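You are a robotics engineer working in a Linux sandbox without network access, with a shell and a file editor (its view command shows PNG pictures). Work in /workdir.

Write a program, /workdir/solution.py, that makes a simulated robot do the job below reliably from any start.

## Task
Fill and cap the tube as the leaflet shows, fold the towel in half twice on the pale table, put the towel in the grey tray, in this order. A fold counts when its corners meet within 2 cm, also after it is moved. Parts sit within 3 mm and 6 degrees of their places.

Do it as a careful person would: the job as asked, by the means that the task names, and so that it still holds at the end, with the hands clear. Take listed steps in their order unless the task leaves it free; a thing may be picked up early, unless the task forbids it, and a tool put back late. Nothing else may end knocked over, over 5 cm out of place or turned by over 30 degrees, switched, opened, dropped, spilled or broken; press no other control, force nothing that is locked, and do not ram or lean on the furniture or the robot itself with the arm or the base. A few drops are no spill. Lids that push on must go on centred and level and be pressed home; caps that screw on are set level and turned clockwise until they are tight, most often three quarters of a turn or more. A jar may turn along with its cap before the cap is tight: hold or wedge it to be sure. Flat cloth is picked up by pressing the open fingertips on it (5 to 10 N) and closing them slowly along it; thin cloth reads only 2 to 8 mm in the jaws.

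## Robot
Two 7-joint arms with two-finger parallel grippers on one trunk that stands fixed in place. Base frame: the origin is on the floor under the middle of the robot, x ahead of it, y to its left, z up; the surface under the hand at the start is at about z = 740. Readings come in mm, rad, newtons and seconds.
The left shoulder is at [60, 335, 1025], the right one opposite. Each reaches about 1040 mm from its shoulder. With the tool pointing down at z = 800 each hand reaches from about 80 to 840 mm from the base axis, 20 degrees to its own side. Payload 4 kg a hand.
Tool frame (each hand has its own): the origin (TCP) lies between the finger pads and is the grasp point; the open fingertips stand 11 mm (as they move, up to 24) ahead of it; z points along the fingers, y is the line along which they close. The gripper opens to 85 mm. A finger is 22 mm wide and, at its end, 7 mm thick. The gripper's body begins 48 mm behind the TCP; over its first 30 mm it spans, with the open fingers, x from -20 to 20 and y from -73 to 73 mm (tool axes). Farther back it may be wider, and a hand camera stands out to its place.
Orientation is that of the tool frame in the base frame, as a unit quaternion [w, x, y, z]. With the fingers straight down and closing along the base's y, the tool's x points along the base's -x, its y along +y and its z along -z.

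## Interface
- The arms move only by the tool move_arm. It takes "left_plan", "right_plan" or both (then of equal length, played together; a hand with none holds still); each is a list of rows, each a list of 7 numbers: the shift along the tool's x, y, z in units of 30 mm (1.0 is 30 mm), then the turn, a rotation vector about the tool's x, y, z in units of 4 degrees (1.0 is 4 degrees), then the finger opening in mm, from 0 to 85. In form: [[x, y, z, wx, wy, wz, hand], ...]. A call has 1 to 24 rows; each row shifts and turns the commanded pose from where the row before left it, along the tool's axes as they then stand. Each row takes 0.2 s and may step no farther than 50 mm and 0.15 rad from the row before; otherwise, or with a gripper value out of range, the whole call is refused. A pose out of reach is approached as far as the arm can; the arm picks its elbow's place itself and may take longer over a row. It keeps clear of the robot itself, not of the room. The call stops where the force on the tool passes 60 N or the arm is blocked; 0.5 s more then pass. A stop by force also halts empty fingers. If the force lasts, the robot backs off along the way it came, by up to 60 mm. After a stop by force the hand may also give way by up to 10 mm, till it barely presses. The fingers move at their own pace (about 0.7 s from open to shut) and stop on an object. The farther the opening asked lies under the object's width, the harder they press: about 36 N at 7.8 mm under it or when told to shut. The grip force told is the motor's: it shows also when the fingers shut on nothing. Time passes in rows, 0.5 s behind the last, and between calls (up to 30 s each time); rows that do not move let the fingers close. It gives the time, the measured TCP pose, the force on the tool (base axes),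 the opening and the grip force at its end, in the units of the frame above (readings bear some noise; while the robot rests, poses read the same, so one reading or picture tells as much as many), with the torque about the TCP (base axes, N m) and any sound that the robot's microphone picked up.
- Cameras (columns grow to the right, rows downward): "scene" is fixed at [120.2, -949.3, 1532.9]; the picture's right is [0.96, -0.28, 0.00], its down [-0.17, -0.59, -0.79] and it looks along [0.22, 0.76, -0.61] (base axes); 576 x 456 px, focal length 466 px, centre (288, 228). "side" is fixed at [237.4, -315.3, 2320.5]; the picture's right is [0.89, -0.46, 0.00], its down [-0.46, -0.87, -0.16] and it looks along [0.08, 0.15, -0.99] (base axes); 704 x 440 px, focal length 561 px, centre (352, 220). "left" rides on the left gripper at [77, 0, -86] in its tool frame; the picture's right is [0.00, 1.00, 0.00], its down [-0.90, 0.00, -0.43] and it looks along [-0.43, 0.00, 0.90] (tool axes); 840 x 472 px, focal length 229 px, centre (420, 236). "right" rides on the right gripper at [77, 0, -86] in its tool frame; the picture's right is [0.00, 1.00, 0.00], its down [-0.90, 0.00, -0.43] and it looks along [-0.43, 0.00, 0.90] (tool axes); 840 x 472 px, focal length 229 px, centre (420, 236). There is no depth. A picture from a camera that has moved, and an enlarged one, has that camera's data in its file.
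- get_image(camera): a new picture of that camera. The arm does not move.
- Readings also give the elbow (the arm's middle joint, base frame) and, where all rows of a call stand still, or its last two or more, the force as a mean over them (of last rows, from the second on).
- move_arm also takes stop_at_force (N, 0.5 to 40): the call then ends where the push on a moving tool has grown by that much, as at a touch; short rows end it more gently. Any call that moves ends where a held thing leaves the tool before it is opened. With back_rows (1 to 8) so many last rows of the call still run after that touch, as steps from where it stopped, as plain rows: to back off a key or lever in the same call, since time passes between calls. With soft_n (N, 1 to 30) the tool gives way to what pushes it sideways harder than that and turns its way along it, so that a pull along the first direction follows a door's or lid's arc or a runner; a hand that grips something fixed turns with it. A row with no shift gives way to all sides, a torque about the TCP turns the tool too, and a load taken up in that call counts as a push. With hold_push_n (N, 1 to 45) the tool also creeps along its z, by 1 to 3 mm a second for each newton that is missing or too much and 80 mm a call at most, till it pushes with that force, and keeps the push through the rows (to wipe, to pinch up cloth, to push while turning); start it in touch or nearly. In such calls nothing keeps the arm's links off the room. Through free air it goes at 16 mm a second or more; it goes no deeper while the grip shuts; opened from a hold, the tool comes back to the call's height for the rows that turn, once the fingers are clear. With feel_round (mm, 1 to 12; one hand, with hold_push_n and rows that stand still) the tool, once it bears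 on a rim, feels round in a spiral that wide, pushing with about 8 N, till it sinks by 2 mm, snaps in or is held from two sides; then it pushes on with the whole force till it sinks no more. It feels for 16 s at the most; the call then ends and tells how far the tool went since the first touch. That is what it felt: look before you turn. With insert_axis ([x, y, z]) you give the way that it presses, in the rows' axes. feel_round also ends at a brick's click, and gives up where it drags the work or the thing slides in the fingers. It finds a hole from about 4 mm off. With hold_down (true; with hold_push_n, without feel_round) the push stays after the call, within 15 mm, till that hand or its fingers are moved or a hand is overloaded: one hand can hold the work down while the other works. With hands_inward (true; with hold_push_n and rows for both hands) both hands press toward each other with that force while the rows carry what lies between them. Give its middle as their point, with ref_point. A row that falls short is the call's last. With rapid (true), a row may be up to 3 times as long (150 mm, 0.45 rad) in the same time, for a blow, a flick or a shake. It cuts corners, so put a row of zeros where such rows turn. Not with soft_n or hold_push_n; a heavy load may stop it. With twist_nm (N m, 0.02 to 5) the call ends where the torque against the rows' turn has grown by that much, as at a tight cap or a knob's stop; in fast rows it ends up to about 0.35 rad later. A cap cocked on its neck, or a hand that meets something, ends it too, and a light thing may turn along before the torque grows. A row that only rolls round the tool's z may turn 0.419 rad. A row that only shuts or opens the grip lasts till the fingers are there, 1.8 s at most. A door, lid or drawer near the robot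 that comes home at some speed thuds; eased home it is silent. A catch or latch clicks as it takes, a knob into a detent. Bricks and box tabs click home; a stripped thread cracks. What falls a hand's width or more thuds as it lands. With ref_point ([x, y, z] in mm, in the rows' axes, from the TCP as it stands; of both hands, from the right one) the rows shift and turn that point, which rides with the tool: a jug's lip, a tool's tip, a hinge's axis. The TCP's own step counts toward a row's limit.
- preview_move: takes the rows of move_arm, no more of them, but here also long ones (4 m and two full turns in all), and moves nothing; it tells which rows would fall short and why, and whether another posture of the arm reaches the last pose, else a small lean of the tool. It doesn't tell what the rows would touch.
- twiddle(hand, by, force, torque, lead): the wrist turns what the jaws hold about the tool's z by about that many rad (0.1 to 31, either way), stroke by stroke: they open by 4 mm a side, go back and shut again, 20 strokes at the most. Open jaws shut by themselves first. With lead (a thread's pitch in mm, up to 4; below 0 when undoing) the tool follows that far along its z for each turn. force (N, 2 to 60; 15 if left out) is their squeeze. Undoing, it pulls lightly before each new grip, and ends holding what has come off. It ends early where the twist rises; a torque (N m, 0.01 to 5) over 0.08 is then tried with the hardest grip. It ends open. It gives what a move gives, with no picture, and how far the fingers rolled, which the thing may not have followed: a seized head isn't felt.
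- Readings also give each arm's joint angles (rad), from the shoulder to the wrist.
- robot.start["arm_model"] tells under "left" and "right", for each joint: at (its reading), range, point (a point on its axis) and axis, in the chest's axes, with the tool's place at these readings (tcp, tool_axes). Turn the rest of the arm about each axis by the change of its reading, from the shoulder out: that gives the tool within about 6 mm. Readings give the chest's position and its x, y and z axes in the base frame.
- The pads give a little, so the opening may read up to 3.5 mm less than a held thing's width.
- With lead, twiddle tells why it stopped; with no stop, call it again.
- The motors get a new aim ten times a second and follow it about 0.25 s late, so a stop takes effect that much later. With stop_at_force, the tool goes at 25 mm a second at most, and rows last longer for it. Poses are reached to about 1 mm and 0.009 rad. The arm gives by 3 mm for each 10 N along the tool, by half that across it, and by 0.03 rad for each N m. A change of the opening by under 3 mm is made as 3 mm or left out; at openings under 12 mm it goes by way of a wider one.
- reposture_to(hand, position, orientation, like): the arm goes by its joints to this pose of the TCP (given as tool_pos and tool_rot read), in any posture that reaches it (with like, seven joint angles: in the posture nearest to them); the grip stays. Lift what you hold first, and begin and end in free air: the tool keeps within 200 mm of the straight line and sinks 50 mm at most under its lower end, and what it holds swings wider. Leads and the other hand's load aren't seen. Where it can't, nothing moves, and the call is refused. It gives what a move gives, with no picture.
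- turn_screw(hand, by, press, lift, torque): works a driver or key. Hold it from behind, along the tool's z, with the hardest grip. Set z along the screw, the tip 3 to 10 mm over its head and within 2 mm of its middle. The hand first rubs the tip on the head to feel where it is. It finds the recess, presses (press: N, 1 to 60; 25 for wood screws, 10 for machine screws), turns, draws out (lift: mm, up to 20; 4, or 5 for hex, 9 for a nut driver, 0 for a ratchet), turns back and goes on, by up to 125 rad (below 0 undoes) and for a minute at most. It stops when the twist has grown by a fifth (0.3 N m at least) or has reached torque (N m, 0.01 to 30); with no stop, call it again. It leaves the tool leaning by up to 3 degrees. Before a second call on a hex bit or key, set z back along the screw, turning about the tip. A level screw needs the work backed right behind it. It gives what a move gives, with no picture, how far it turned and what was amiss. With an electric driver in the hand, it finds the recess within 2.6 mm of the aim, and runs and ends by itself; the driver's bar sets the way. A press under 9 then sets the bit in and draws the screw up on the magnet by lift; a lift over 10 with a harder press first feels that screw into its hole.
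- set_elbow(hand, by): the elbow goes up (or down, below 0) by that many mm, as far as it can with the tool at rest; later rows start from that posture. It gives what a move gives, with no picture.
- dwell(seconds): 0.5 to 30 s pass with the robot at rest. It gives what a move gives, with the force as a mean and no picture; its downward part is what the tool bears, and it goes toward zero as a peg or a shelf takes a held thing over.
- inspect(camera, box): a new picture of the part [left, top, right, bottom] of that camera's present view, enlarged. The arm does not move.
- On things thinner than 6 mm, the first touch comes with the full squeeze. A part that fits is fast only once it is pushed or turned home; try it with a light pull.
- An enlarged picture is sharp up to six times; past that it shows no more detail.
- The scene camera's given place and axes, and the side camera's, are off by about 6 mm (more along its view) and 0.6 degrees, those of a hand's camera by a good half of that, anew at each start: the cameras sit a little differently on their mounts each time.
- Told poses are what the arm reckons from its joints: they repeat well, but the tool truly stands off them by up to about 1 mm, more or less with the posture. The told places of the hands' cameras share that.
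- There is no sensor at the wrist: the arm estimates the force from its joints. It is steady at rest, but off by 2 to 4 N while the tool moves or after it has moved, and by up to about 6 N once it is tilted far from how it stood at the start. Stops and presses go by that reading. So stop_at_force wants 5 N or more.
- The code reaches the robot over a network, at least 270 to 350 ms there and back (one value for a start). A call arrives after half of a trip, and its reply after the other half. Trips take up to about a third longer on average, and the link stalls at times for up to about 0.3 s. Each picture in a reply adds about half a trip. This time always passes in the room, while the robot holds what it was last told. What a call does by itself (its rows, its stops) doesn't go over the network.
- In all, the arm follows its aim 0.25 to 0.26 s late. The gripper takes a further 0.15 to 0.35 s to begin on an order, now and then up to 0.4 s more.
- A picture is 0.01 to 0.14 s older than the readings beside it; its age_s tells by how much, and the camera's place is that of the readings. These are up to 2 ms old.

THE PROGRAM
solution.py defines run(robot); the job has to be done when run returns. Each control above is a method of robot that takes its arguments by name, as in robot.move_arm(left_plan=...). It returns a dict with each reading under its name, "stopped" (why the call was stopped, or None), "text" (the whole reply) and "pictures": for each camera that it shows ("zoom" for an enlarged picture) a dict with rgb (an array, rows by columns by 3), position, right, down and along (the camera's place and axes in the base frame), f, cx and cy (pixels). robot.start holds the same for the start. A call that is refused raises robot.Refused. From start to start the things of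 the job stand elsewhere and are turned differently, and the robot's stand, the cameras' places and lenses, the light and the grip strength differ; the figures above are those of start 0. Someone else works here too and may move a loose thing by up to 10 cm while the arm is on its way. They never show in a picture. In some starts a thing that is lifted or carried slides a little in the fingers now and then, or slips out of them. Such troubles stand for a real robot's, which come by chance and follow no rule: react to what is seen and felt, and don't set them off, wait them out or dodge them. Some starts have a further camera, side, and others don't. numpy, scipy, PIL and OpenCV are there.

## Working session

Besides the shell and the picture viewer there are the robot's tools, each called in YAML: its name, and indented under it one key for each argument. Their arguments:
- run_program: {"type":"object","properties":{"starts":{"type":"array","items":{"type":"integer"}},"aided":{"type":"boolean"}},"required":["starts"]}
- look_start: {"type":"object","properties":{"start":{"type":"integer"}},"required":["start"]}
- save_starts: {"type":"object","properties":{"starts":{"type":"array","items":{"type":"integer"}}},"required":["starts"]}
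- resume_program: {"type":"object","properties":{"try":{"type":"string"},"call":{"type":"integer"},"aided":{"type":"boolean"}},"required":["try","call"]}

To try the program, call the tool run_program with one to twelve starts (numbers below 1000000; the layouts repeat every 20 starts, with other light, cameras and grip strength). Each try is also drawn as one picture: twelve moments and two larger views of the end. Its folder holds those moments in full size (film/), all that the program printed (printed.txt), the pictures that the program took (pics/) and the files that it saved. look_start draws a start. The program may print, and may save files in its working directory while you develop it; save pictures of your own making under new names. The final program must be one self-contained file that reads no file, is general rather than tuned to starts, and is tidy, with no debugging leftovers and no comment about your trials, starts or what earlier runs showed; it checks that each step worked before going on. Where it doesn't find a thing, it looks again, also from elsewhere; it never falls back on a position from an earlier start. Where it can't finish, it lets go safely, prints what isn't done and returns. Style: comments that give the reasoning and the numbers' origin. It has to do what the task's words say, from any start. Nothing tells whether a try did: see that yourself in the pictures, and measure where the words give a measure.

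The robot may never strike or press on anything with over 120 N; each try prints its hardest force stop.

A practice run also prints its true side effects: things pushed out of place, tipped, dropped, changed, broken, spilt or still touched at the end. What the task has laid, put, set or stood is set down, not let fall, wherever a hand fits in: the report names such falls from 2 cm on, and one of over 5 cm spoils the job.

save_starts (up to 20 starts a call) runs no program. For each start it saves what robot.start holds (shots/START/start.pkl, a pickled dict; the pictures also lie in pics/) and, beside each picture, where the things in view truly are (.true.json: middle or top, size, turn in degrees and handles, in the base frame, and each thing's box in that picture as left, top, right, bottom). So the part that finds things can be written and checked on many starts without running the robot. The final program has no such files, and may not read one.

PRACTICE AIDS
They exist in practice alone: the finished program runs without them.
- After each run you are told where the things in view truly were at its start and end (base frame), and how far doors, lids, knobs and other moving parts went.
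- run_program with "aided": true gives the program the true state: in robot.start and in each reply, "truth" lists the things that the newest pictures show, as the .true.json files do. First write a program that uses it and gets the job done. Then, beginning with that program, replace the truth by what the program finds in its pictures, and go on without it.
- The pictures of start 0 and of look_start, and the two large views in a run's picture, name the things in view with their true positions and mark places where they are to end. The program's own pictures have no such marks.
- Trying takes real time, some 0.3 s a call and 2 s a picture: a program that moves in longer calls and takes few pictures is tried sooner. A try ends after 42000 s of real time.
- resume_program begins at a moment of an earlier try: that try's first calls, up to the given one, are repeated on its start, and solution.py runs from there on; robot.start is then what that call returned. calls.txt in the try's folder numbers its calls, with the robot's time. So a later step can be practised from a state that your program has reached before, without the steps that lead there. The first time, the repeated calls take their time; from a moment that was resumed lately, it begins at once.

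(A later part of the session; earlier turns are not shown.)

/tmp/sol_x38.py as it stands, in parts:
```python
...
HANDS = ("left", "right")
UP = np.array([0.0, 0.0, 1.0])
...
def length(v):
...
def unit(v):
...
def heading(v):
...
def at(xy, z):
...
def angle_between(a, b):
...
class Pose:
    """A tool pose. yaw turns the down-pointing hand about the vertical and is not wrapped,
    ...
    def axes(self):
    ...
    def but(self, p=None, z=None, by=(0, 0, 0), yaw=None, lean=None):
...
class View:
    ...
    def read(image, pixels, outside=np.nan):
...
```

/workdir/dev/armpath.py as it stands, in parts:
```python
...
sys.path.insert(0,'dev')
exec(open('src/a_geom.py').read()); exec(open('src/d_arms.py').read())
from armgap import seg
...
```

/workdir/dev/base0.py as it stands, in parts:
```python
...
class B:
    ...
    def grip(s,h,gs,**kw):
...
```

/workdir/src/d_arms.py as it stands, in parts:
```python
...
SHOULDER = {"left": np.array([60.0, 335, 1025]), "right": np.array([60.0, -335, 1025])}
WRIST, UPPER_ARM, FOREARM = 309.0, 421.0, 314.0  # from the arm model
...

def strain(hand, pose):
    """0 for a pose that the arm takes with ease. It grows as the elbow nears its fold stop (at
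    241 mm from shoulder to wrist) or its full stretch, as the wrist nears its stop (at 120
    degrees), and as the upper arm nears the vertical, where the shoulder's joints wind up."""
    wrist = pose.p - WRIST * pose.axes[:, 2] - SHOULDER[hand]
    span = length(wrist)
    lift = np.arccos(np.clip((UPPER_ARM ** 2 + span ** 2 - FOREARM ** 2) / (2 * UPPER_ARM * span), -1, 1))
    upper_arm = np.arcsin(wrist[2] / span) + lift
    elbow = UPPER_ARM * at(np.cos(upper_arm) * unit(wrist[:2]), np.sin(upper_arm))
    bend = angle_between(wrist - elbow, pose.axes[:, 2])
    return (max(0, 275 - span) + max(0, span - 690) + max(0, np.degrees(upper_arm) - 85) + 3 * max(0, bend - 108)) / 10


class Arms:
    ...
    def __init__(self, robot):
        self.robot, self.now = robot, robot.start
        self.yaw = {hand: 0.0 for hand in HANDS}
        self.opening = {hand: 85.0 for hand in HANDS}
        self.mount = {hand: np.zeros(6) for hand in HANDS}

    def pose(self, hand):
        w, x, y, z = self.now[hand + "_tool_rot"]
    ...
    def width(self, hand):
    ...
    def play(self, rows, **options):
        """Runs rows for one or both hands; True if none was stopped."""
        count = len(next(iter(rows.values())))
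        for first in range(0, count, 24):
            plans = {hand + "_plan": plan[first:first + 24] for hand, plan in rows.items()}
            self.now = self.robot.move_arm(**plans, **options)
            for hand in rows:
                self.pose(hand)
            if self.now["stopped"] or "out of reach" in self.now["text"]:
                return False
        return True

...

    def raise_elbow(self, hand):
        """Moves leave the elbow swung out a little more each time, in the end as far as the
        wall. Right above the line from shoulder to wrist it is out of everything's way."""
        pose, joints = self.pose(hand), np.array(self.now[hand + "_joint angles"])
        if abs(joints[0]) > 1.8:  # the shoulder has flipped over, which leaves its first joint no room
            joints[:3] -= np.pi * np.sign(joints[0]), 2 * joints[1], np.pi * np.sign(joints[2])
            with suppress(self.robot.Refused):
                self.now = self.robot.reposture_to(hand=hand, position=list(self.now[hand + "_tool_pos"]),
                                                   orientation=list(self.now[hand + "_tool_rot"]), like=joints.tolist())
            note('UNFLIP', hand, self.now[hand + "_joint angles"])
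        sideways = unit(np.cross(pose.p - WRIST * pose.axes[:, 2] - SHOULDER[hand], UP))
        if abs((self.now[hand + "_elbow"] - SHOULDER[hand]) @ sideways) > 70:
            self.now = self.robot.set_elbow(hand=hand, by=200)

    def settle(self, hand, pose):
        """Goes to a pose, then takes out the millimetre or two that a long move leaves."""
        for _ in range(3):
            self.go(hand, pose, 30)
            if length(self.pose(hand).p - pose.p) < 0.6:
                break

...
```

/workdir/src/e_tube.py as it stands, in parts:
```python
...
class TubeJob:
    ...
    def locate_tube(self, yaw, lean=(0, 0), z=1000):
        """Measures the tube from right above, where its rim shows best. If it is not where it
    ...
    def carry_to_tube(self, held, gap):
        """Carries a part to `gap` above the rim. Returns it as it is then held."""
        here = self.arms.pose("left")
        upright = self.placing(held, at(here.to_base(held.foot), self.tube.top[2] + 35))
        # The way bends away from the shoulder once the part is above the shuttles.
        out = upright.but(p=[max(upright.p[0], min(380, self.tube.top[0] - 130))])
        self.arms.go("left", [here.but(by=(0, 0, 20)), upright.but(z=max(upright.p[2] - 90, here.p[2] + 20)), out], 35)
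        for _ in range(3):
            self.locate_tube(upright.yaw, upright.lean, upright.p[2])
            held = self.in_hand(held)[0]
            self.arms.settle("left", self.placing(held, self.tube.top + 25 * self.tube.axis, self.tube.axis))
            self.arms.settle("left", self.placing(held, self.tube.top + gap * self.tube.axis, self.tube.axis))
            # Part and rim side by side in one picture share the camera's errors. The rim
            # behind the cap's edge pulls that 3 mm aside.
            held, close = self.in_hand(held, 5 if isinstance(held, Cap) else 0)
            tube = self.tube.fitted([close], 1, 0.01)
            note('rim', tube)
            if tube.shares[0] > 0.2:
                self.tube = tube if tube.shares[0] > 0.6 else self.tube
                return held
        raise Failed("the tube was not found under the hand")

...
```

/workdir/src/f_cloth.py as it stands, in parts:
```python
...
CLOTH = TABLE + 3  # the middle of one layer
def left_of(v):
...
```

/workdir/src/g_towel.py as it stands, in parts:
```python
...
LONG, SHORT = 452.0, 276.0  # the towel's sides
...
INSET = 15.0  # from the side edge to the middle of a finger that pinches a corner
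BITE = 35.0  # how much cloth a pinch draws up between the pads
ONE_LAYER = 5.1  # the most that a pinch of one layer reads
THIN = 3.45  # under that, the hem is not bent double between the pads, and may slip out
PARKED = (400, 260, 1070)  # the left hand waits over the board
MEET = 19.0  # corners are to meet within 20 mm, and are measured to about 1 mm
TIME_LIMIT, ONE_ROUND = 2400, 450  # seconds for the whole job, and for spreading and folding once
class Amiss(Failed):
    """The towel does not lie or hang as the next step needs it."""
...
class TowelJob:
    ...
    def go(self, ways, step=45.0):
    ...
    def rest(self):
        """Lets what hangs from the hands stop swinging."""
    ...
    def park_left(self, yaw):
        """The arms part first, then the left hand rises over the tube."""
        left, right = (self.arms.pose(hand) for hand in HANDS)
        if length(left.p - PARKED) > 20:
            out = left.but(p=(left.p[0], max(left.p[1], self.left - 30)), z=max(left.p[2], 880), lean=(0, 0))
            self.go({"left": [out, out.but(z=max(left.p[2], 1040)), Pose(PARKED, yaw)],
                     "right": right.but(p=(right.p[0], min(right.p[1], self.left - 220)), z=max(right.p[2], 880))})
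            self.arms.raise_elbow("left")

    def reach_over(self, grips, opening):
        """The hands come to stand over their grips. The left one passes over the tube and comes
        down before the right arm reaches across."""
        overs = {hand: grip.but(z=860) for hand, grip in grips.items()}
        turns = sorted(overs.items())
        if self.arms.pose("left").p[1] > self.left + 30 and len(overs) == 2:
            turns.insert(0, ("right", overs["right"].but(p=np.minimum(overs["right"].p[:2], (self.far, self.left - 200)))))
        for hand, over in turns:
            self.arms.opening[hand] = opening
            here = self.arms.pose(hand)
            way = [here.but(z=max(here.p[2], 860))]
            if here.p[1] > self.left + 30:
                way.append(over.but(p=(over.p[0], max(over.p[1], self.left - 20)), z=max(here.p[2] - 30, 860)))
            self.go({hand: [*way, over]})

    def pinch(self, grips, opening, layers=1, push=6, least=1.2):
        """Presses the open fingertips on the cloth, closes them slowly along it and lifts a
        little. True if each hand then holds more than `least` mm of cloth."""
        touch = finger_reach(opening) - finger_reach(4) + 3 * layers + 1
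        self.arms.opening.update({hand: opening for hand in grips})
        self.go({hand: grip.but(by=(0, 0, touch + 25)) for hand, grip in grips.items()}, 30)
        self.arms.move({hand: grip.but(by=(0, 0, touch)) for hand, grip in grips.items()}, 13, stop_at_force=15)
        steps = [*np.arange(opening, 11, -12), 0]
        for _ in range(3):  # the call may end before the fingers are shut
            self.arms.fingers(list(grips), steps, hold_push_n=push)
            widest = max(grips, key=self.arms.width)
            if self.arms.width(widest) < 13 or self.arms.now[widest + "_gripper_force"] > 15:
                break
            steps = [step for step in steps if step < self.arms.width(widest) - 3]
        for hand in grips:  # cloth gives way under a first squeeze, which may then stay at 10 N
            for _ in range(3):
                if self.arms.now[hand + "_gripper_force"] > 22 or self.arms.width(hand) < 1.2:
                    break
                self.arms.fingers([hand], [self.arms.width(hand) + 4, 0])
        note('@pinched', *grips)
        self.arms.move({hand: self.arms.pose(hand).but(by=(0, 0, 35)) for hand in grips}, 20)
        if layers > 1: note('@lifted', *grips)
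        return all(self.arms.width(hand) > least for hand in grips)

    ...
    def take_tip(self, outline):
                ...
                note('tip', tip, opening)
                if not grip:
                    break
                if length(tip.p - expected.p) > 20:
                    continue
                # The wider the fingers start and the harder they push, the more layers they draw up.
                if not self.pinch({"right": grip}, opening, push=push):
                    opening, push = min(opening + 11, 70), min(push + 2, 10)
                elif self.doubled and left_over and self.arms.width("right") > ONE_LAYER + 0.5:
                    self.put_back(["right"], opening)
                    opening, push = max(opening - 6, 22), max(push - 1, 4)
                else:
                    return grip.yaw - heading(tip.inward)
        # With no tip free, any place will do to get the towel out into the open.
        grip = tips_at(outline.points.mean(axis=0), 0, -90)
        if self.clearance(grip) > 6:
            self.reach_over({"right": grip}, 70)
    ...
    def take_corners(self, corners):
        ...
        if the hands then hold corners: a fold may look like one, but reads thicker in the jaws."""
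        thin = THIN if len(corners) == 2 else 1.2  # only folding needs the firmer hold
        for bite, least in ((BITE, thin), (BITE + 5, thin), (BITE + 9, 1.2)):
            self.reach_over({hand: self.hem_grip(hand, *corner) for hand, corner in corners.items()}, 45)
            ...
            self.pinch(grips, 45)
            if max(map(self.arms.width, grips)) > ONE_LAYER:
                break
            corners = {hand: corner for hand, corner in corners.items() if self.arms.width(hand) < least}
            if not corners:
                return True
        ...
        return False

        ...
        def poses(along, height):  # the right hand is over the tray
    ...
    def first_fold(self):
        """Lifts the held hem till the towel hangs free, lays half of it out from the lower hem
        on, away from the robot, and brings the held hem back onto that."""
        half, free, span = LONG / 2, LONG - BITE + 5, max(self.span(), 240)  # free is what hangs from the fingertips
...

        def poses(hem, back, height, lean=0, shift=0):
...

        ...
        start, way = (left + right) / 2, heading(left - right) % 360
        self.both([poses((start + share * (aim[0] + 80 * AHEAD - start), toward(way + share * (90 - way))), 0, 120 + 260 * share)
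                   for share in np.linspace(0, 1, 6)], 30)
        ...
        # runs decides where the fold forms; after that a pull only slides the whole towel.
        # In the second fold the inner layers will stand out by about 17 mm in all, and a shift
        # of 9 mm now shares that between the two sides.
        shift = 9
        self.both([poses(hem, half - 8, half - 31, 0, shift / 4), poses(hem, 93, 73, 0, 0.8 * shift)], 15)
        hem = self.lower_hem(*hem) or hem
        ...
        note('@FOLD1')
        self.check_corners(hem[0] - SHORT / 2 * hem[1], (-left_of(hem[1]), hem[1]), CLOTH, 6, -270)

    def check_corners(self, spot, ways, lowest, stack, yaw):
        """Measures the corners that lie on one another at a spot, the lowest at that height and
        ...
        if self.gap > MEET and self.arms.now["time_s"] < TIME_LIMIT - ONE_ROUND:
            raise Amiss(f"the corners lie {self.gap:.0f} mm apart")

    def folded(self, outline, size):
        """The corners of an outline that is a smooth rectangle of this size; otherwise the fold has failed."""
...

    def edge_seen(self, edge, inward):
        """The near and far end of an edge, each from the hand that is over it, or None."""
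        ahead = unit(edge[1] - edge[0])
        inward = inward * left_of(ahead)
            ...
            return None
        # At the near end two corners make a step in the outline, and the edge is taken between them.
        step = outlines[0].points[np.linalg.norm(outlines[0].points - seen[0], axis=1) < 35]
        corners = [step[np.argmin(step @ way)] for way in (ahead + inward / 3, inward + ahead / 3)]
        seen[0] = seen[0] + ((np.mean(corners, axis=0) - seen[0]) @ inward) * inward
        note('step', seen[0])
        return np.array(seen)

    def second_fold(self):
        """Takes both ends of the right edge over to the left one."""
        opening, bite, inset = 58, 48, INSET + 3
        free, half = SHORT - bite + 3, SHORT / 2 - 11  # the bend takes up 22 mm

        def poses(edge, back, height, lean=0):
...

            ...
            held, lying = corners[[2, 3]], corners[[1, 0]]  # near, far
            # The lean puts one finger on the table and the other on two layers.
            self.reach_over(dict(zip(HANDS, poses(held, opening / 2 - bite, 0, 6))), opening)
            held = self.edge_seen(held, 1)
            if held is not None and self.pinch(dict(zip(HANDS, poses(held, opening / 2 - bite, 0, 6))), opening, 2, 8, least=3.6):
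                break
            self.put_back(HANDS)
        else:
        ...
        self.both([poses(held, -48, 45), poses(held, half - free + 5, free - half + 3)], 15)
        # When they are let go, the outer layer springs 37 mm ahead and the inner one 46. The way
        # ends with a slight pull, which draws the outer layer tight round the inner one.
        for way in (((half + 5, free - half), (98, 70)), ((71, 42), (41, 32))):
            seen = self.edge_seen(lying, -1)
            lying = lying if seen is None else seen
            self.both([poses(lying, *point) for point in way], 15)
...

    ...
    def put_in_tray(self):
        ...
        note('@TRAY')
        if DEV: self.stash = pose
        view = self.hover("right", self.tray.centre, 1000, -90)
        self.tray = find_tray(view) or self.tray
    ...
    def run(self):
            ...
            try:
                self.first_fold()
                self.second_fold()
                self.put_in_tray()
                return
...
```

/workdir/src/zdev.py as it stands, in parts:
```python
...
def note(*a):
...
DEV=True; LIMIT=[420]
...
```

```bash
cd /workdir; cp src/g_towel.py dev/g_towel_v043.py; cp src/d_arms.py dev/d_arms_v043.py; python - <<'E'
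import re
def sub(f,a,b):
    s=open(f).read(); assert s.count(a)==1,(f,a,s.count(a)); open(f,'w').write(s.replace(a,b))
f='src/d_arms.py'
sub(f,'''def strain(hand, pose):
''','''def arm_at(hand, pose):
    """With the elbow at its highest: the wrist from the shoulder, and the upper arm's slope in rad."""
    wrist = pose.p - WRIST * pose.axes[:, 2] - SHOULDER[hand]
    span = length(wrist)
    lift = np.arccos(np.clip((UPPER_ARM ** 2 + span ** 2 - FOREARM ** 2) / (2 * UPPER_ARM * span), -1, 1))
    return wrist, np.arcsin(wrist[2] / span) + lift


def strain(hand, pose):
''')
sub(f,'''    wrist = pose.p - WRIST * pose.axes[:, 2] - SHOULDER[hand]
    span = length(wrist)
    lift = np.arccos(np.clip((UPPER_ARM ** 2 + span ** 2 - FOREARM ** 2) / (2 * UPPER_ARM * span), -1, 1))
    upper_arm = np.arcsin(wrist[2] / span) + lift
    elbow = UPPER_ARM * at(np.cos(upper_arm) * unit(wrist[:2]), np.sin(upper_arm))
    bend = angle_between(wrist - elbow, pose.axes[:, 2])
    return (max(0, 275 - span) + max(0, span - 690) + max(0, np.degrees(upper_arm) - 85) + 3 * max(0, bend - 108)) / 10
''','''    wrist, slope = arm_at(hand, pose)
    elbow = UPPER_ARM * at(np.cos(slope) * unit(wrist[:2]), np.sin(slope))
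    span, bend = length(wrist), angle_between(wrist - elbow, pose.axes[:, 2])
    return (max(0, 275 - span) + max(0, span - 690) + max(0, np.degrees(slope) - 85) + 3 * max(0, bend - 108)) / 10
''')
s=open(f).read()
a=s.index('    def raise_elbow'); b=s.index('    def settle')
s=s[:a]+'''    def elbow_aside(self, hand):
        """From the upright plane through shoulder and wrist, in which it is out of everything's way.
        A quarter turn of the hand swings it by about 45 mm, and it does not come back by itself."""
        return abs((self.now[hand + "_elbow"] - SHOULDER[hand]) @ unit(np.cross(arm_at(hand, self.pose(hand))[0], UP)))

    def raise_elbow(self, hand):
        """Keeps the elbow off the wall, with the tool at rest. That leaves it up to 50 mm aside."""
        if abs(self.now[hand + "_joint angles"][0]) > 1.8:  # the shoulder has flipped over, which leaves its first joint no room
            self.plumb_arm(hand)
        if self.elbow_aside(hand) > 70:
            self.now = self.robot.set_elbow(hand=hand, by=200)

    def plumb_arm(self, hand):
        """Takes the elbow right into that plane. The tool, which has to point down, sways meanwhile."""
        pose, side = self.pose(hand), -1 if hand == "left" else 1
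        wrist, slope = arm_at(hand, pose)
        bearing, elbow = np.radians(heading(wrist)), self.now[hand + "_joint angles"][3]
        roll = min(np.pi + side * (np.radians(pose.yaw) - bearing), 3)
        like = [side * bearing, np.pi / 2 - slope, 0, elbow, 0, np.pi / 2 + slope - elbow, roll]
        with suppress(self.robot.Refused):
            self.now = self.robot.reposture_to(hand=hand, position=list(self.now[hand + "_tool_pos"]),
                                               orientation=list(self.now[hand + "_tool_rot"]), like=[float(a) for a in like])
        note('PLUMB', hand, np.round(like, 2).tolist(), self.now[hand + "_joint angles"], self.elbow_aside(hand))

'''+s[b:]
open(f,'w').write(s)
sub(f,'''        self.mount = {hand: np.zeros(6) for hand in HANDS}
''','''        self.mount = {hand: np.zeros(6) for hand in HANDS}
        self.strength = 20.0  # the hardest grip so far; the grippers' full force may be as low as this
''')
sub(f,'''            for hand in rows:
                self.pose(hand)
''','''            for hand in rows:
                self.pose(hand)
                self.strength = max(self.strength, self.now[hand + "_gripper_force"])
''')

f='src/e_tube.py'
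sub(f,'''        for _ in range(3):
            self.locate_tube(upright.yaw''','''        for least_seen in (0.2, 0.08, 0):  # the part may hide the rim, which matters less if the tube stays put
            self.locate_tube(upright.yaw''')
sub(f,'''            if tube.shares[0] > 0.2:
                self.tube = tube if tube.shares[0] > 0.6 else self.tube''','''            if tube.shares[0] > least_seen:
                self.tube = tube if tube.shares[0] > 0.6 else self.tube''')

f='src/g_towel.py'
sub(f,'ONE_LAYER = 5.1  #','ONE_LAYER = 5.45  #')
sub(f,'PARKED = (400, 260, 1070)','PARKED = (400, 310, 1070)')
sub(f,'MEET = 19.0  # corners are to meet within 20 mm, and are measured to about 1 mm','MEET = 19.5  # corners are to meet within 20 mm; their distance reads about 1 mm too long, give or take 1')
sub(f,'self.arms.width("right") > ONE_LAYER + 0.5','self.arms.width("right") > ONE_LAYER + 0.2')
sub(f,'''        left, right = (self.arms.pose(hand) for hand in HANDS)
        if length(left.p - PARKED) > 20:
            out = left.but(p=(left.p[0], max(left.p[1], self.left - 30)), z=max(left.p[2], 880), lean=(0, 0))
            self.go({"left": [out, out.but(z=max(left.p[2], 1040)), Pose(PARKED, yaw)],
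                     "right": right.but(p=(right.p[0], min(right.p[1], self.left - 220)), z=max(right.p[2], 880))})
            self.arms.raise_elbow("left")
''','''        left, right = (self.arms.pose(hand) for hand in HANDS)
        aside = right.but(p=(right.p[0], min(right.p[1], self.left - 220)), z=max(right.p[2], 880))
        if length(left.p - PARKED) > 20:
            out = left.but(p=(left.p[0], max(left.p[1], self.left - 30)), z=max(left.p[2], 880), lean=(0, 0))
            self.go({"left": out, "right": aside})
            self.arms.raise_elbow("left")
            self.go({"left": [out.but(z=max(left.p[2], 1040)), Pose(PARKED, yaw)]})
            self.arms.raise_elbow("left")
        elif right.p[1] > PARKED[1] - 250:  # there the right hand could not rise past the left one
            self.go({"right": aside})
''')
s=open(f).read()
a=s.index('    def reach_over'); b=s.index('    def pinch')
s=s[:a]+'''    def reach_over(self, grips, opening):
        """The hands come to stand over their grips. For a grip with both, the right arm reaches
        across in front of the left wrist, with a few cm to spare if its elbow stands plumb. The
        left hand passes over the tube and comes down before that."""
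        overs = {hand: grip.but(z=860) for hand, grip in grips.items()}
        turns = sorted(overs.items())
        if len(overs) == 2 and self.arms.pose("left").p[1] > self.left + 30:
            self.reach_over({"right": overs["right"].but(p=np.minimum(overs["right"].p[:2], (self.far, self.left - 200)))}, opening)
            if self.arms.elbow_aside("right") > 20:
                self.arms.plumb_arm("right")
        for hand, over in turns:
            self.arms.opening[hand] = opening
            here = self.arms.pose(hand)
            way = [here.but(z=max(here.p[2], 860))]
            if here.p[1] > self.left + 30:
                way += [over.but(p=(over.p[0], max(over.p[1], self.left - 20)), z=max(here.p[2] - 30, 860)),
                        over.but(p=(over.p[0], max(over.p[1], self.left - 90)))]
            self.go({hand: [*way, over]})

'''+s[b:]
s=s.replace('''        turns = sorted(overs.items())
        if len(overs)''','''        if len(overs)''').replace('for hand, over in turns:','for hand, over in sorted(overs.items()):')
open(f,'w').write(s)
sub(f,'''        for hand in grips:  # cloth gives way under a first squeeze, which may then stay at 10 N
            for _ in range(3):
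                if self.arms.now[hand + "_gripper_force"] > 22 or self.arms.width(hand) < 1.2:
''','''        for hand in grips:  # cloth gives way under a first squeeze, which may then stay at 10 N
            for _ in range(3):
                if self.arms.now[hand + "_gripper_force"] > min(22, 0.8 * self.arms.strength) or self.arms.width(hand) < 1.2:
''')
sub(f,'''            if max(map(self.arms.width, grips)) > ONE_LAYER:
                break
            corners = {hand: corner for hand, corner in corners.items() if self.arms.width(hand) < least}
''','''            if not whole_hem and self.arms.width("left") > ONE_LAYER:
                break
            corners = {hand: corner for hand, corner in corners.items() if not least < self.arms.width(hand) < ONE_LAYER}
''')
sub(f,'''        thin = THIN if len(corners) == 2 else 1.2  # only folding needs the firmer hold
''','''        whole_hem = len(corners) == 2  # that is sure to end in corners, and folding needs a firm hold on them
        thin = THIN if whole_hem else 1.2
''')
sub(f,'0, 120 + 260 * share)','0, 80 + 300 * share)')
sub(f,'''        # In the second fold the inner layers will stand out by about 17 mm in all, and a shift
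        # of 9 mm now shares that between the two sides.
        shift = 9
''','''        # In the second fold the inner layers will stand out by about 15 mm in all (pi times a
        # layer), and a shift of half that now shares it between the two sides.
        shift = 7.5
''')
sub(f,'''        on, away from the robot, and brings the held hem back onto that."""''','''        on, away from the robot, and brings the held hem back onto that. Returns how far the top
        layer's right edge ends inside the lower one's."""''')
sub(f,'''        self.check_corners(hem[0] - SHORT / 2 * hem[1], (-left_of(hem[1]), hem[1]), CLOTH, 6, -270)
''','''        top, _, outer = self.check_corners(hem[0] - SHORT / 2 * hem[1], (-left_of(hem[1]), hem[1]), CLOTH, 6, -270)
        return (top - outer) @ hem[1]
''')
sub(f,'''            raise Amiss(f"the corners lie {self.gap:.0f} mm apart")
''','''            raise Amiss(f"the corners lie {self.gap:.0f} mm apart")
        return corners
''')
sub(f,'''    def edge_seen(self, edge, inward):
        """The near and far end of an edge, each from the hand that is over it, or None."""
''','''    def edge_seen(self, edge, inward, midway=False):
        """The near and far end of an edge, each from the hand that is over it, or None. At the near
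        end two corners make a step in the outline; the edge is the outer one's, or midway between."""
''')
sub(f,'''        # At the near end two corners make a step in the outline, and the edge is taken between them.
        step = outlines[0].points[np.linalg.norm(outlines[0].points - seen[0], axis=1) < 35]
        corners = [step[np.argmin(step @ way)] for way in (ahead + inward / 3, inward + ahead / 3)]
        seen[0] = seen[0] + ((np.mean(corners, axis=0) - seen[0]) @ inward) * inward
        note('step', seen[0])
''','''        if midway:
            step = outlines[0].points[np.linalg.norm(outlines[0].points - seen[0], axis=1) < 35]
            corners = [step[np.argmin(step @ way)] for way in (ahead + inward / 3, inward + ahead / 3)]
            seen[0] = seen[0] + ((np.mean(corners, axis=0) - seen[0]) @ inward) * inward
            note('step', seen[0])
''')
sub(f,'''    def second_fold(self):
        """Takes both ends of the right edge over to the left one."""
        opening, bite, inset = 58, 48, INSET + 3
        free, half = SHORT - bite + 3, SHORT / 2 - 11  # the bend takes up 22 mm
''','''    def second_fold(self, set_back):
        """Takes both ends of the right edge over to the left one."""
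        # The finger drags the top layer over the lower one. With more than 32 mm of it in the pinch,
        # that layer would be the taut one in the bend, and would stand out afterwards.
        bite = np.clip(set_back + 32, 43, 50)
        note('bite', float(set_back), float(bite))
        opening, inset = bite + 10, INSET + 3
        free, half = SHORT - bite + 3, SHORT / 2 - 12  # the bend takes up 24 mm
''')
sub(f,'''            # The lean puts one finger on the table and the other on two layers.
            self.reach_over(dict(zip(HANDS, poses(held, opening / 2 - bite, 0, 6))), opening)
            held = self.edge_seen(held, 1)
            if held is not None and self.pinch(dict(zip(HANDS, poses(held, opening / 2 - bite, 0, 6))), opening, 2, 8, least=3.6):
                break
''','''            with suppress(Amiss):  # a move that falls short has done the fold no harm yet
                # The lean puts one finger on the table and the other on two layers.
                self.reach_over(dict(zip(HANDS, poses(held, opening / 2 - bite, 0, 6))), opening)
                held = self.edge_seen(held, 1)
                if held is not None and self.pinch(dict(zip(HANDS, poses(held, opening / 2 - bite, 0, 6))), opening, 2, 8, least=3.6):
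                    break
''')
sub(f,'''        # When they are let go, the outer layer springs 37 mm ahead and the inner one 46. The way
        # ends with a slight pull, which draws the outer layer tight round the inner one.
        for way in (((half + 5, free - half), (98, 70)), ((71, 42), (41, 32))):
            seen = self.edge_seen(lying, -1)
''','''        # When they are let go, the outer layer springs 36 mm ahead and the inner one 45. The way
        # ends with a slight pull, which draws the outer layer tight round the inner one.
        for way in (((half + 5, free - half), (98, 70)), ((69, 42), (39, 32))):
            seen = self.edge_seen(lying, -1, midway=True)
''')
sub(f,'''                self.first_fold()
                self.second_fold()
''','''                self.second_fold(self.first_fold())
''')
sub(f,'''        if DEV: self.stash = pose
''','')
E
grep -n "whole_hem" -B3 -A3 src/g_towel.py | head -60; cat dev/x38.py; cat /tmp/t.py; cat dev/fake.py
```

```text
258-    def take_corners(self, corners):
259-        """corners gives each hand a tip, the edge to pinch it by and about the wrist's yaw. True
260-        if the hands then hold corners: a fold may look like one, but reads thicker in the jaws."""
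261:        whole_hem = len(corners) == 2  # that is sure to end in corners, and folding needs a firm hold on them
262:        thin = THIN if whole_hem else 1.2
263-        for bite, least in ((BITE, thin), (BITE + 5, thin), (BITE + 9, 1.2)):
264-            self.reach_over({hand: self.hem_grip(hand, *corner) for hand, corner in corners.items()}, 45)
265-            for hand, (tip, edge, yaw) in corners.items():
--
272-            if min(map(self.clearance, grips.values())) < 3:
273-                return False
274-            self.pinch(grips, 45)
275:            if not whole_hem and self.arms.width("left") > ONE_LAYER:
276-                break
277-            corners = {hand: corner for hand, corner in corners.items() if not least < self.arms.width(hand) < ONE_LAYER}
278-            if not corners:
def true_corners():
    return np.array([t for t in REC.truth if t['name']=='towel'][0]['own_corners'],float)
def closeups(j,c):
    for d,z,yaw in (([35,-45],860,-45),([0,0],830,-45)):
        v=j.hover("right",c+d,z,yaw); j.arms.enlarge("right",v,[at(c,755)],45)
def job(robot):
    global ROUNDS,ATTEMPTS
    LIMIT[0]=760
    ROUNDS=3; ATTEMPTS=10
    arms=Arms(robot)
    arms.go("right", Pose([400, -400, 1080], -10))
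    tj=TubeJob(arms); tj.survey(); tj.stand_tube()
    j=TowelJob(arms,tj.board,tj.tube)
    k=int(abs(true_corners()).sum())%4; n=[0]
    note('K',k)
    if k==0:
        f=j.folded
        def g(*a):
            r=f(*a); n[0]+=1
            if n[0]==1: raise Amiss('forced')
            return r
        j.folded=g
    else:
        f=j.put_in_tray
        def g():
            f(); n[0]+=1
            if n[0]==1: raise Amiss('forced')
        j.put_in_tray=g
    j.run()
exec(open('/workdir/dev/fake.py').read())
f,j=setup(); f.poly=rect(290,566,-380,15); S.TIME_LIMIT=1e9
j.spread()
f.poly=rect(324,550,-248,28); j.first_fold(); j.second_fold(); f.poly=rect(324,550,-108,28); f.held=13
old=j.hover
def hv(h,spot,z,yaw):
    if z==1000: f.poly=rect(310,532,-550,-412)
    return old(h,spot,z,yaw)
j.hover=hv
try: j.put_in_tray()
except S.Amiss as e: print('AM',e)
if hasattr(S,'extra'): S.extra(j)
f.held=4.4
f.poly=rect(310,532,-550,-412); j.lead=np.array([310,-412.]); print('---- doubled',j.doubled); S.TIME_LIMIT=f.t+30
try: j.spread()
except S.Failed as e: print(e)
print('---- tail'); j.doubled=False; j.lead=None; f.poly=np.array([[400,-100],[330,-170],[380,-400],[460,-400],[470,-170.]]); S.TIME_LIMIT=f.t+30
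try: j.spread()
except S.Failed as e: print(e)
print(f.t)
"""a kinematic stand-in for the robot with a painted towel: catches Python errors and strained poses"""
import sys,os,numpy as np,cv2
sys.path.insert(0,'/workdir'); import solution as S
from scipy.spatial.transform import Rotation as R
class Fake:
    class Refused(Exception): pass
    def __init__(s):
        s.P={'left':np.array([400,260,1070.]),'right':np.array([420,-300,1100.])}
        s.R={'left':S.Pose([0,0,0],90).axes,'right':S.Pose([0,0,0],-90).axes}; s.w={'left':85,'right':85}; s.t=0; s.poly=None; s.held=4.4
        s.tray=np.array([420,-480]); s.start=s.reply()
    def reply(s,**k):
        r=dict(time_s=s.t,stopped=None,text='',pictures={},truth=[dict(name='towel',own_corners=[[*p,743] for p in (s.poly if s.poly is not None else np.zeros((4,2)))[:4]])])
        for h in s.P:
            x,y,z,w=R.from_matrix(s.R[h]).as_quat()
            r.update({h+'_tool_pos':list(s.P[h]),h+'_tool_rot':[w,x,y,z],h+'_grip_width':max(s.w[h],s.held),h+'_gripper_force':30,h+'_force':[0,0,0],h+'_joint angles':[0.1]*7,h+'_elbow':S.SHOULDER[h]+[0,0,400]})
        r.update(k); return r
    def move_arm(s,**k):
        for h in s.P:
            rows=k.get(h+'_plan',[]); assert len(rows)<=24; worst=0
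            for r in rows:
                assert np.linalg.norm(r[:3])*30<=50 and np.linalg.norm(r[3:6])*4<=8.6*(3 if k.get('rapid') else 1) and 0<=r[6]<=85 or k.get('rapid'),r
                s.P[h]=s.P[h]+s.R[h]@np.array(r[:3])*30; s.R[h]=s.R[h]@R.from_rotvec(np.radians(4*np.array(r[3:6]))).as_matrix(); s.w[h]=r[6]
                worst=max(worst,S.strain(h,S.Pose.of(s.P[h],s.R[h],0)))
            if worst>2.5: print('STRAIN',h,round(worst,1),s.P[h].round())
        s.t+=1+0.2*len(k.get('left_plan') or k['right_plan']); return s.reply()
    def dwell(s,seconds): s.t+=seconds; return s.reply()
    def pic(s,h):
        Rm=s.R[h]; p=dict(position=s.P[h]+Rm@[77,0,-86],right=Rm@[0,1,0],down=Rm@S.unit([-.9,0,-.43]),along=Rm@S.unit([-.43,0,.9]),f=229,cx=420,cy=236,rgb=np.zeros((472,840,3),np.uint8))
        v=S.View(p); q=v.on_level(np.stack(np.meshgrid(np.arange(840)+.5,np.arange(472)+.5),-1),746)[...,:2]
        im=np.zeros((472,840,3),np.uint8)+np.uint8([220,195,150]); im[(abs(q-s.tray)<[160,105]).all(-1)]=(90,90,95)
        m=np.zeros((2000,2000),np.uint8); cv2.fillPoly(m,[np.int32(np.array(s.poly)+1000)],1); i=np.clip(np.int32(q+1000),0,1999)
        im[m[i[...,1],i[...,0]]>0]=(70,170,155); p['rgb']=im; return p
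    def get_image(s,camera): return dict(pictures={camera:s.pic(camera)},text='')
    def inspect(s,camera,box): return dict(pictures={'zoom':s.pic(camera)},text='')
def rect(x0,x1,y0,y1): return np.array([[x1,y1],[x0,y1],[x0,y0],[x1,y0]],float)
def setup(left=40):
    os.makedirs('/tmp/fk',exist_ok=True); os.chdir('/tmp/fk')
    f=Fake(); r=f
    if hasattr(S,'Rec'): r=S.REC=S.Rec(f); S.REC.f=sys.stdout; S.LIMIT[0]=1e9
    a=S.Arms(r); a.yaw={'left':90,'right':-90}
    class T: foot=np.array([520,left+130,748.])
    j=S.TowelJob(a,S.Box(rect(260,570,left+15,left+205)),T); j.tray=S.Box(rect(260,580,-585,-375)); j.far=555; j.limit=585; j.leaflet=np.array([680.,-110]),np.array([1.,0])
    return f,j
```

```bash
cd /workdir && ls && ls dev src && wc -l src/*.py && cat dev/build.sh && cat dev/x38.py && cat dev/x43.py && cat /tmp/t.py
```

```text
__pycache__
dev
pics
runs
shots
solution.py
src
start0
view
dev:
armgap.py
armpath.py
base.py
base0.py
build.sh
calls.py
cc.py
cloth0.py
crop.py
d_arms_v043.py
e2.py
e3.py
e4.py
e_tube_v036.py
fake.py
fold2tab.py
g_towel_017.py
g_towel_v031.py
g_towel_v032.py
g_towel_v036.py
g_towel_v037.py
g_towel_v038.py
g_towel_v042.py
g_towel_v043.py
joints.py
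jr.py
kin.py
lanes.py
layers.py
lg.sh
mkres.py
mont.py
pinchseq.py
pv.py
q1.py
q10.py
q11.py
q12.py
q13.py
q14.py
q15.py
q2.py
q3.py
q4.py
q5.py
q6.py
q7.py
q8.py
q9.py
res.py
showlog.py
t0.py
t1.py
tails17.py
tailstats.py
tv.py
undef.py
vis.py
x14.py
x15.py
x18.py
x19.py
x20.py
x21.py
x22.py
x32.py
x33.py
x34.py
x36.py
x37.py
x38.py
x41.py
x43.py
xbase.py

src:
a_geom.py
b_view.py
c_parts.py
d_arms.py
e_tube.py
f_cloth.py
g_towel.py
h_run.py
zdev.py
   105 src/a_geom.py
   165 src/b_view.py
   225 src/c_parts.py
   153 src/d_arms.py
   514 src/e_tube.py
   160 src/f_cloth.py
   629 src/g_towel.py
    22 src/h_run.py
    70 src/zdev.py
  2043 total
#!/bin/bash
cd /workdir; { cat src/[a-g]_*.py; sed 's/^def run(robot)/def real_run(robot)/' src/h_run.py; cat src/zdev.py dev/$1.py; } > solution.py; python -c "import solution"
python /workdir/dev/undef.py
def true_corners():
    return np.array([t for t in REC.truth if t['name']=='towel'][0]['own_corners'],float)
def closeups(j,c):
    for d,z,yaw in (([35,-45],860,-45),([0,0],830,-45)):
        v=j.hover("right",c+d,z,yaw); j.arms.enlarge("right",v,[at(c,755)],45)
def job(robot):
    global ROUNDS,ATTEMPTS
    LIMIT[0]=760
    ROUNDS=3; ATTEMPTS=10
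    arms=Arms(robot)
    arms.go("right", Pose([400, -400, 1080], -10))
    tj=TubeJob(arms); tj.survey(); tj.stand_tube()
    j=TowelJob(arms,tj.board,tj.tube)
    k=int(abs(true_corners()).sum())%4; n=[0]
    note('K',k)
    if k==0:
        f=j.folded
        def g(*a):
            r=f(*a); n[0]+=1
            if n[0]==1: raise Amiss('forced')
            return r
        j.folded=g
    else:
        f=j.put_in_tray
        def g():
            f(); n[0]+=1
            if n[0]==1: raise Amiss('forced')
        j.put_in_tray=g
    j.run()
def extra(j):
    pose=j.stash; j.stash=None
    j.arms.opening["right"]=20
    j.go({"right":[pose(115,100,aside=0),pose(115,45,aside=0)]},25)
    j.arms.move({"right":[pose(115,21,aside=0),pose(205,21,aside=48),pose(205,100,aside=48)]},14)
    note('@MOVED diag')
def job(robot):
    LIMIT[0]=960
    f=TowelJob.put_in_tray
    def g(self):
        self.stash=None
        try: f(self)
        except Amiss:
            if self.stash: extra(self)
            raise
        note('@DONE',self.gap); extra(self)
        if REC.last['time_s']<660: raise Amiss('forced')
    TowelJob.put_in_tray=g
    real_run(robot)
exec(open('/workdir/dev/fake.py').read())
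f,j=setup(); f.poly=rect(290,566,-380,15); S.TIME_LIMIT=1e9
j.spread()
f.poly=rect(324,550,-248,28); j.first_fold(); j.second_fold(); f.poly=rect(324,550,-108,28); f.held=13
old=j.hover
def hv(h,spot,z,yaw):
    if z==1000: f.poly=rect(310,532,-550,-412)
    return old(h,spot,z,yaw)
j.hover=hv
try: j.put_in_tray()
except S.Amiss as e: print('AM',e)
if hasattr(S,'extra'): S.extra(j)
f.held=4.4
f.poly=rect(310,532,-550,-412); j.lead=np.array([310,-412.]); print('---- doubled',j.doubled); S.TIME_LIMIT=f.t+30
try: j.spread()
except S.Failed as e: print(e)
print('---- tail'); j.doubled=False; j.lead=None; f.poly=np.array([[400,-100],[330,-170],[380,-400],[460,-400],[470,-170.]]); S.TIME_LIMIT=f.t+30
try: j.spread()
except S.Failed as e: print(e)
print(f.t)
```

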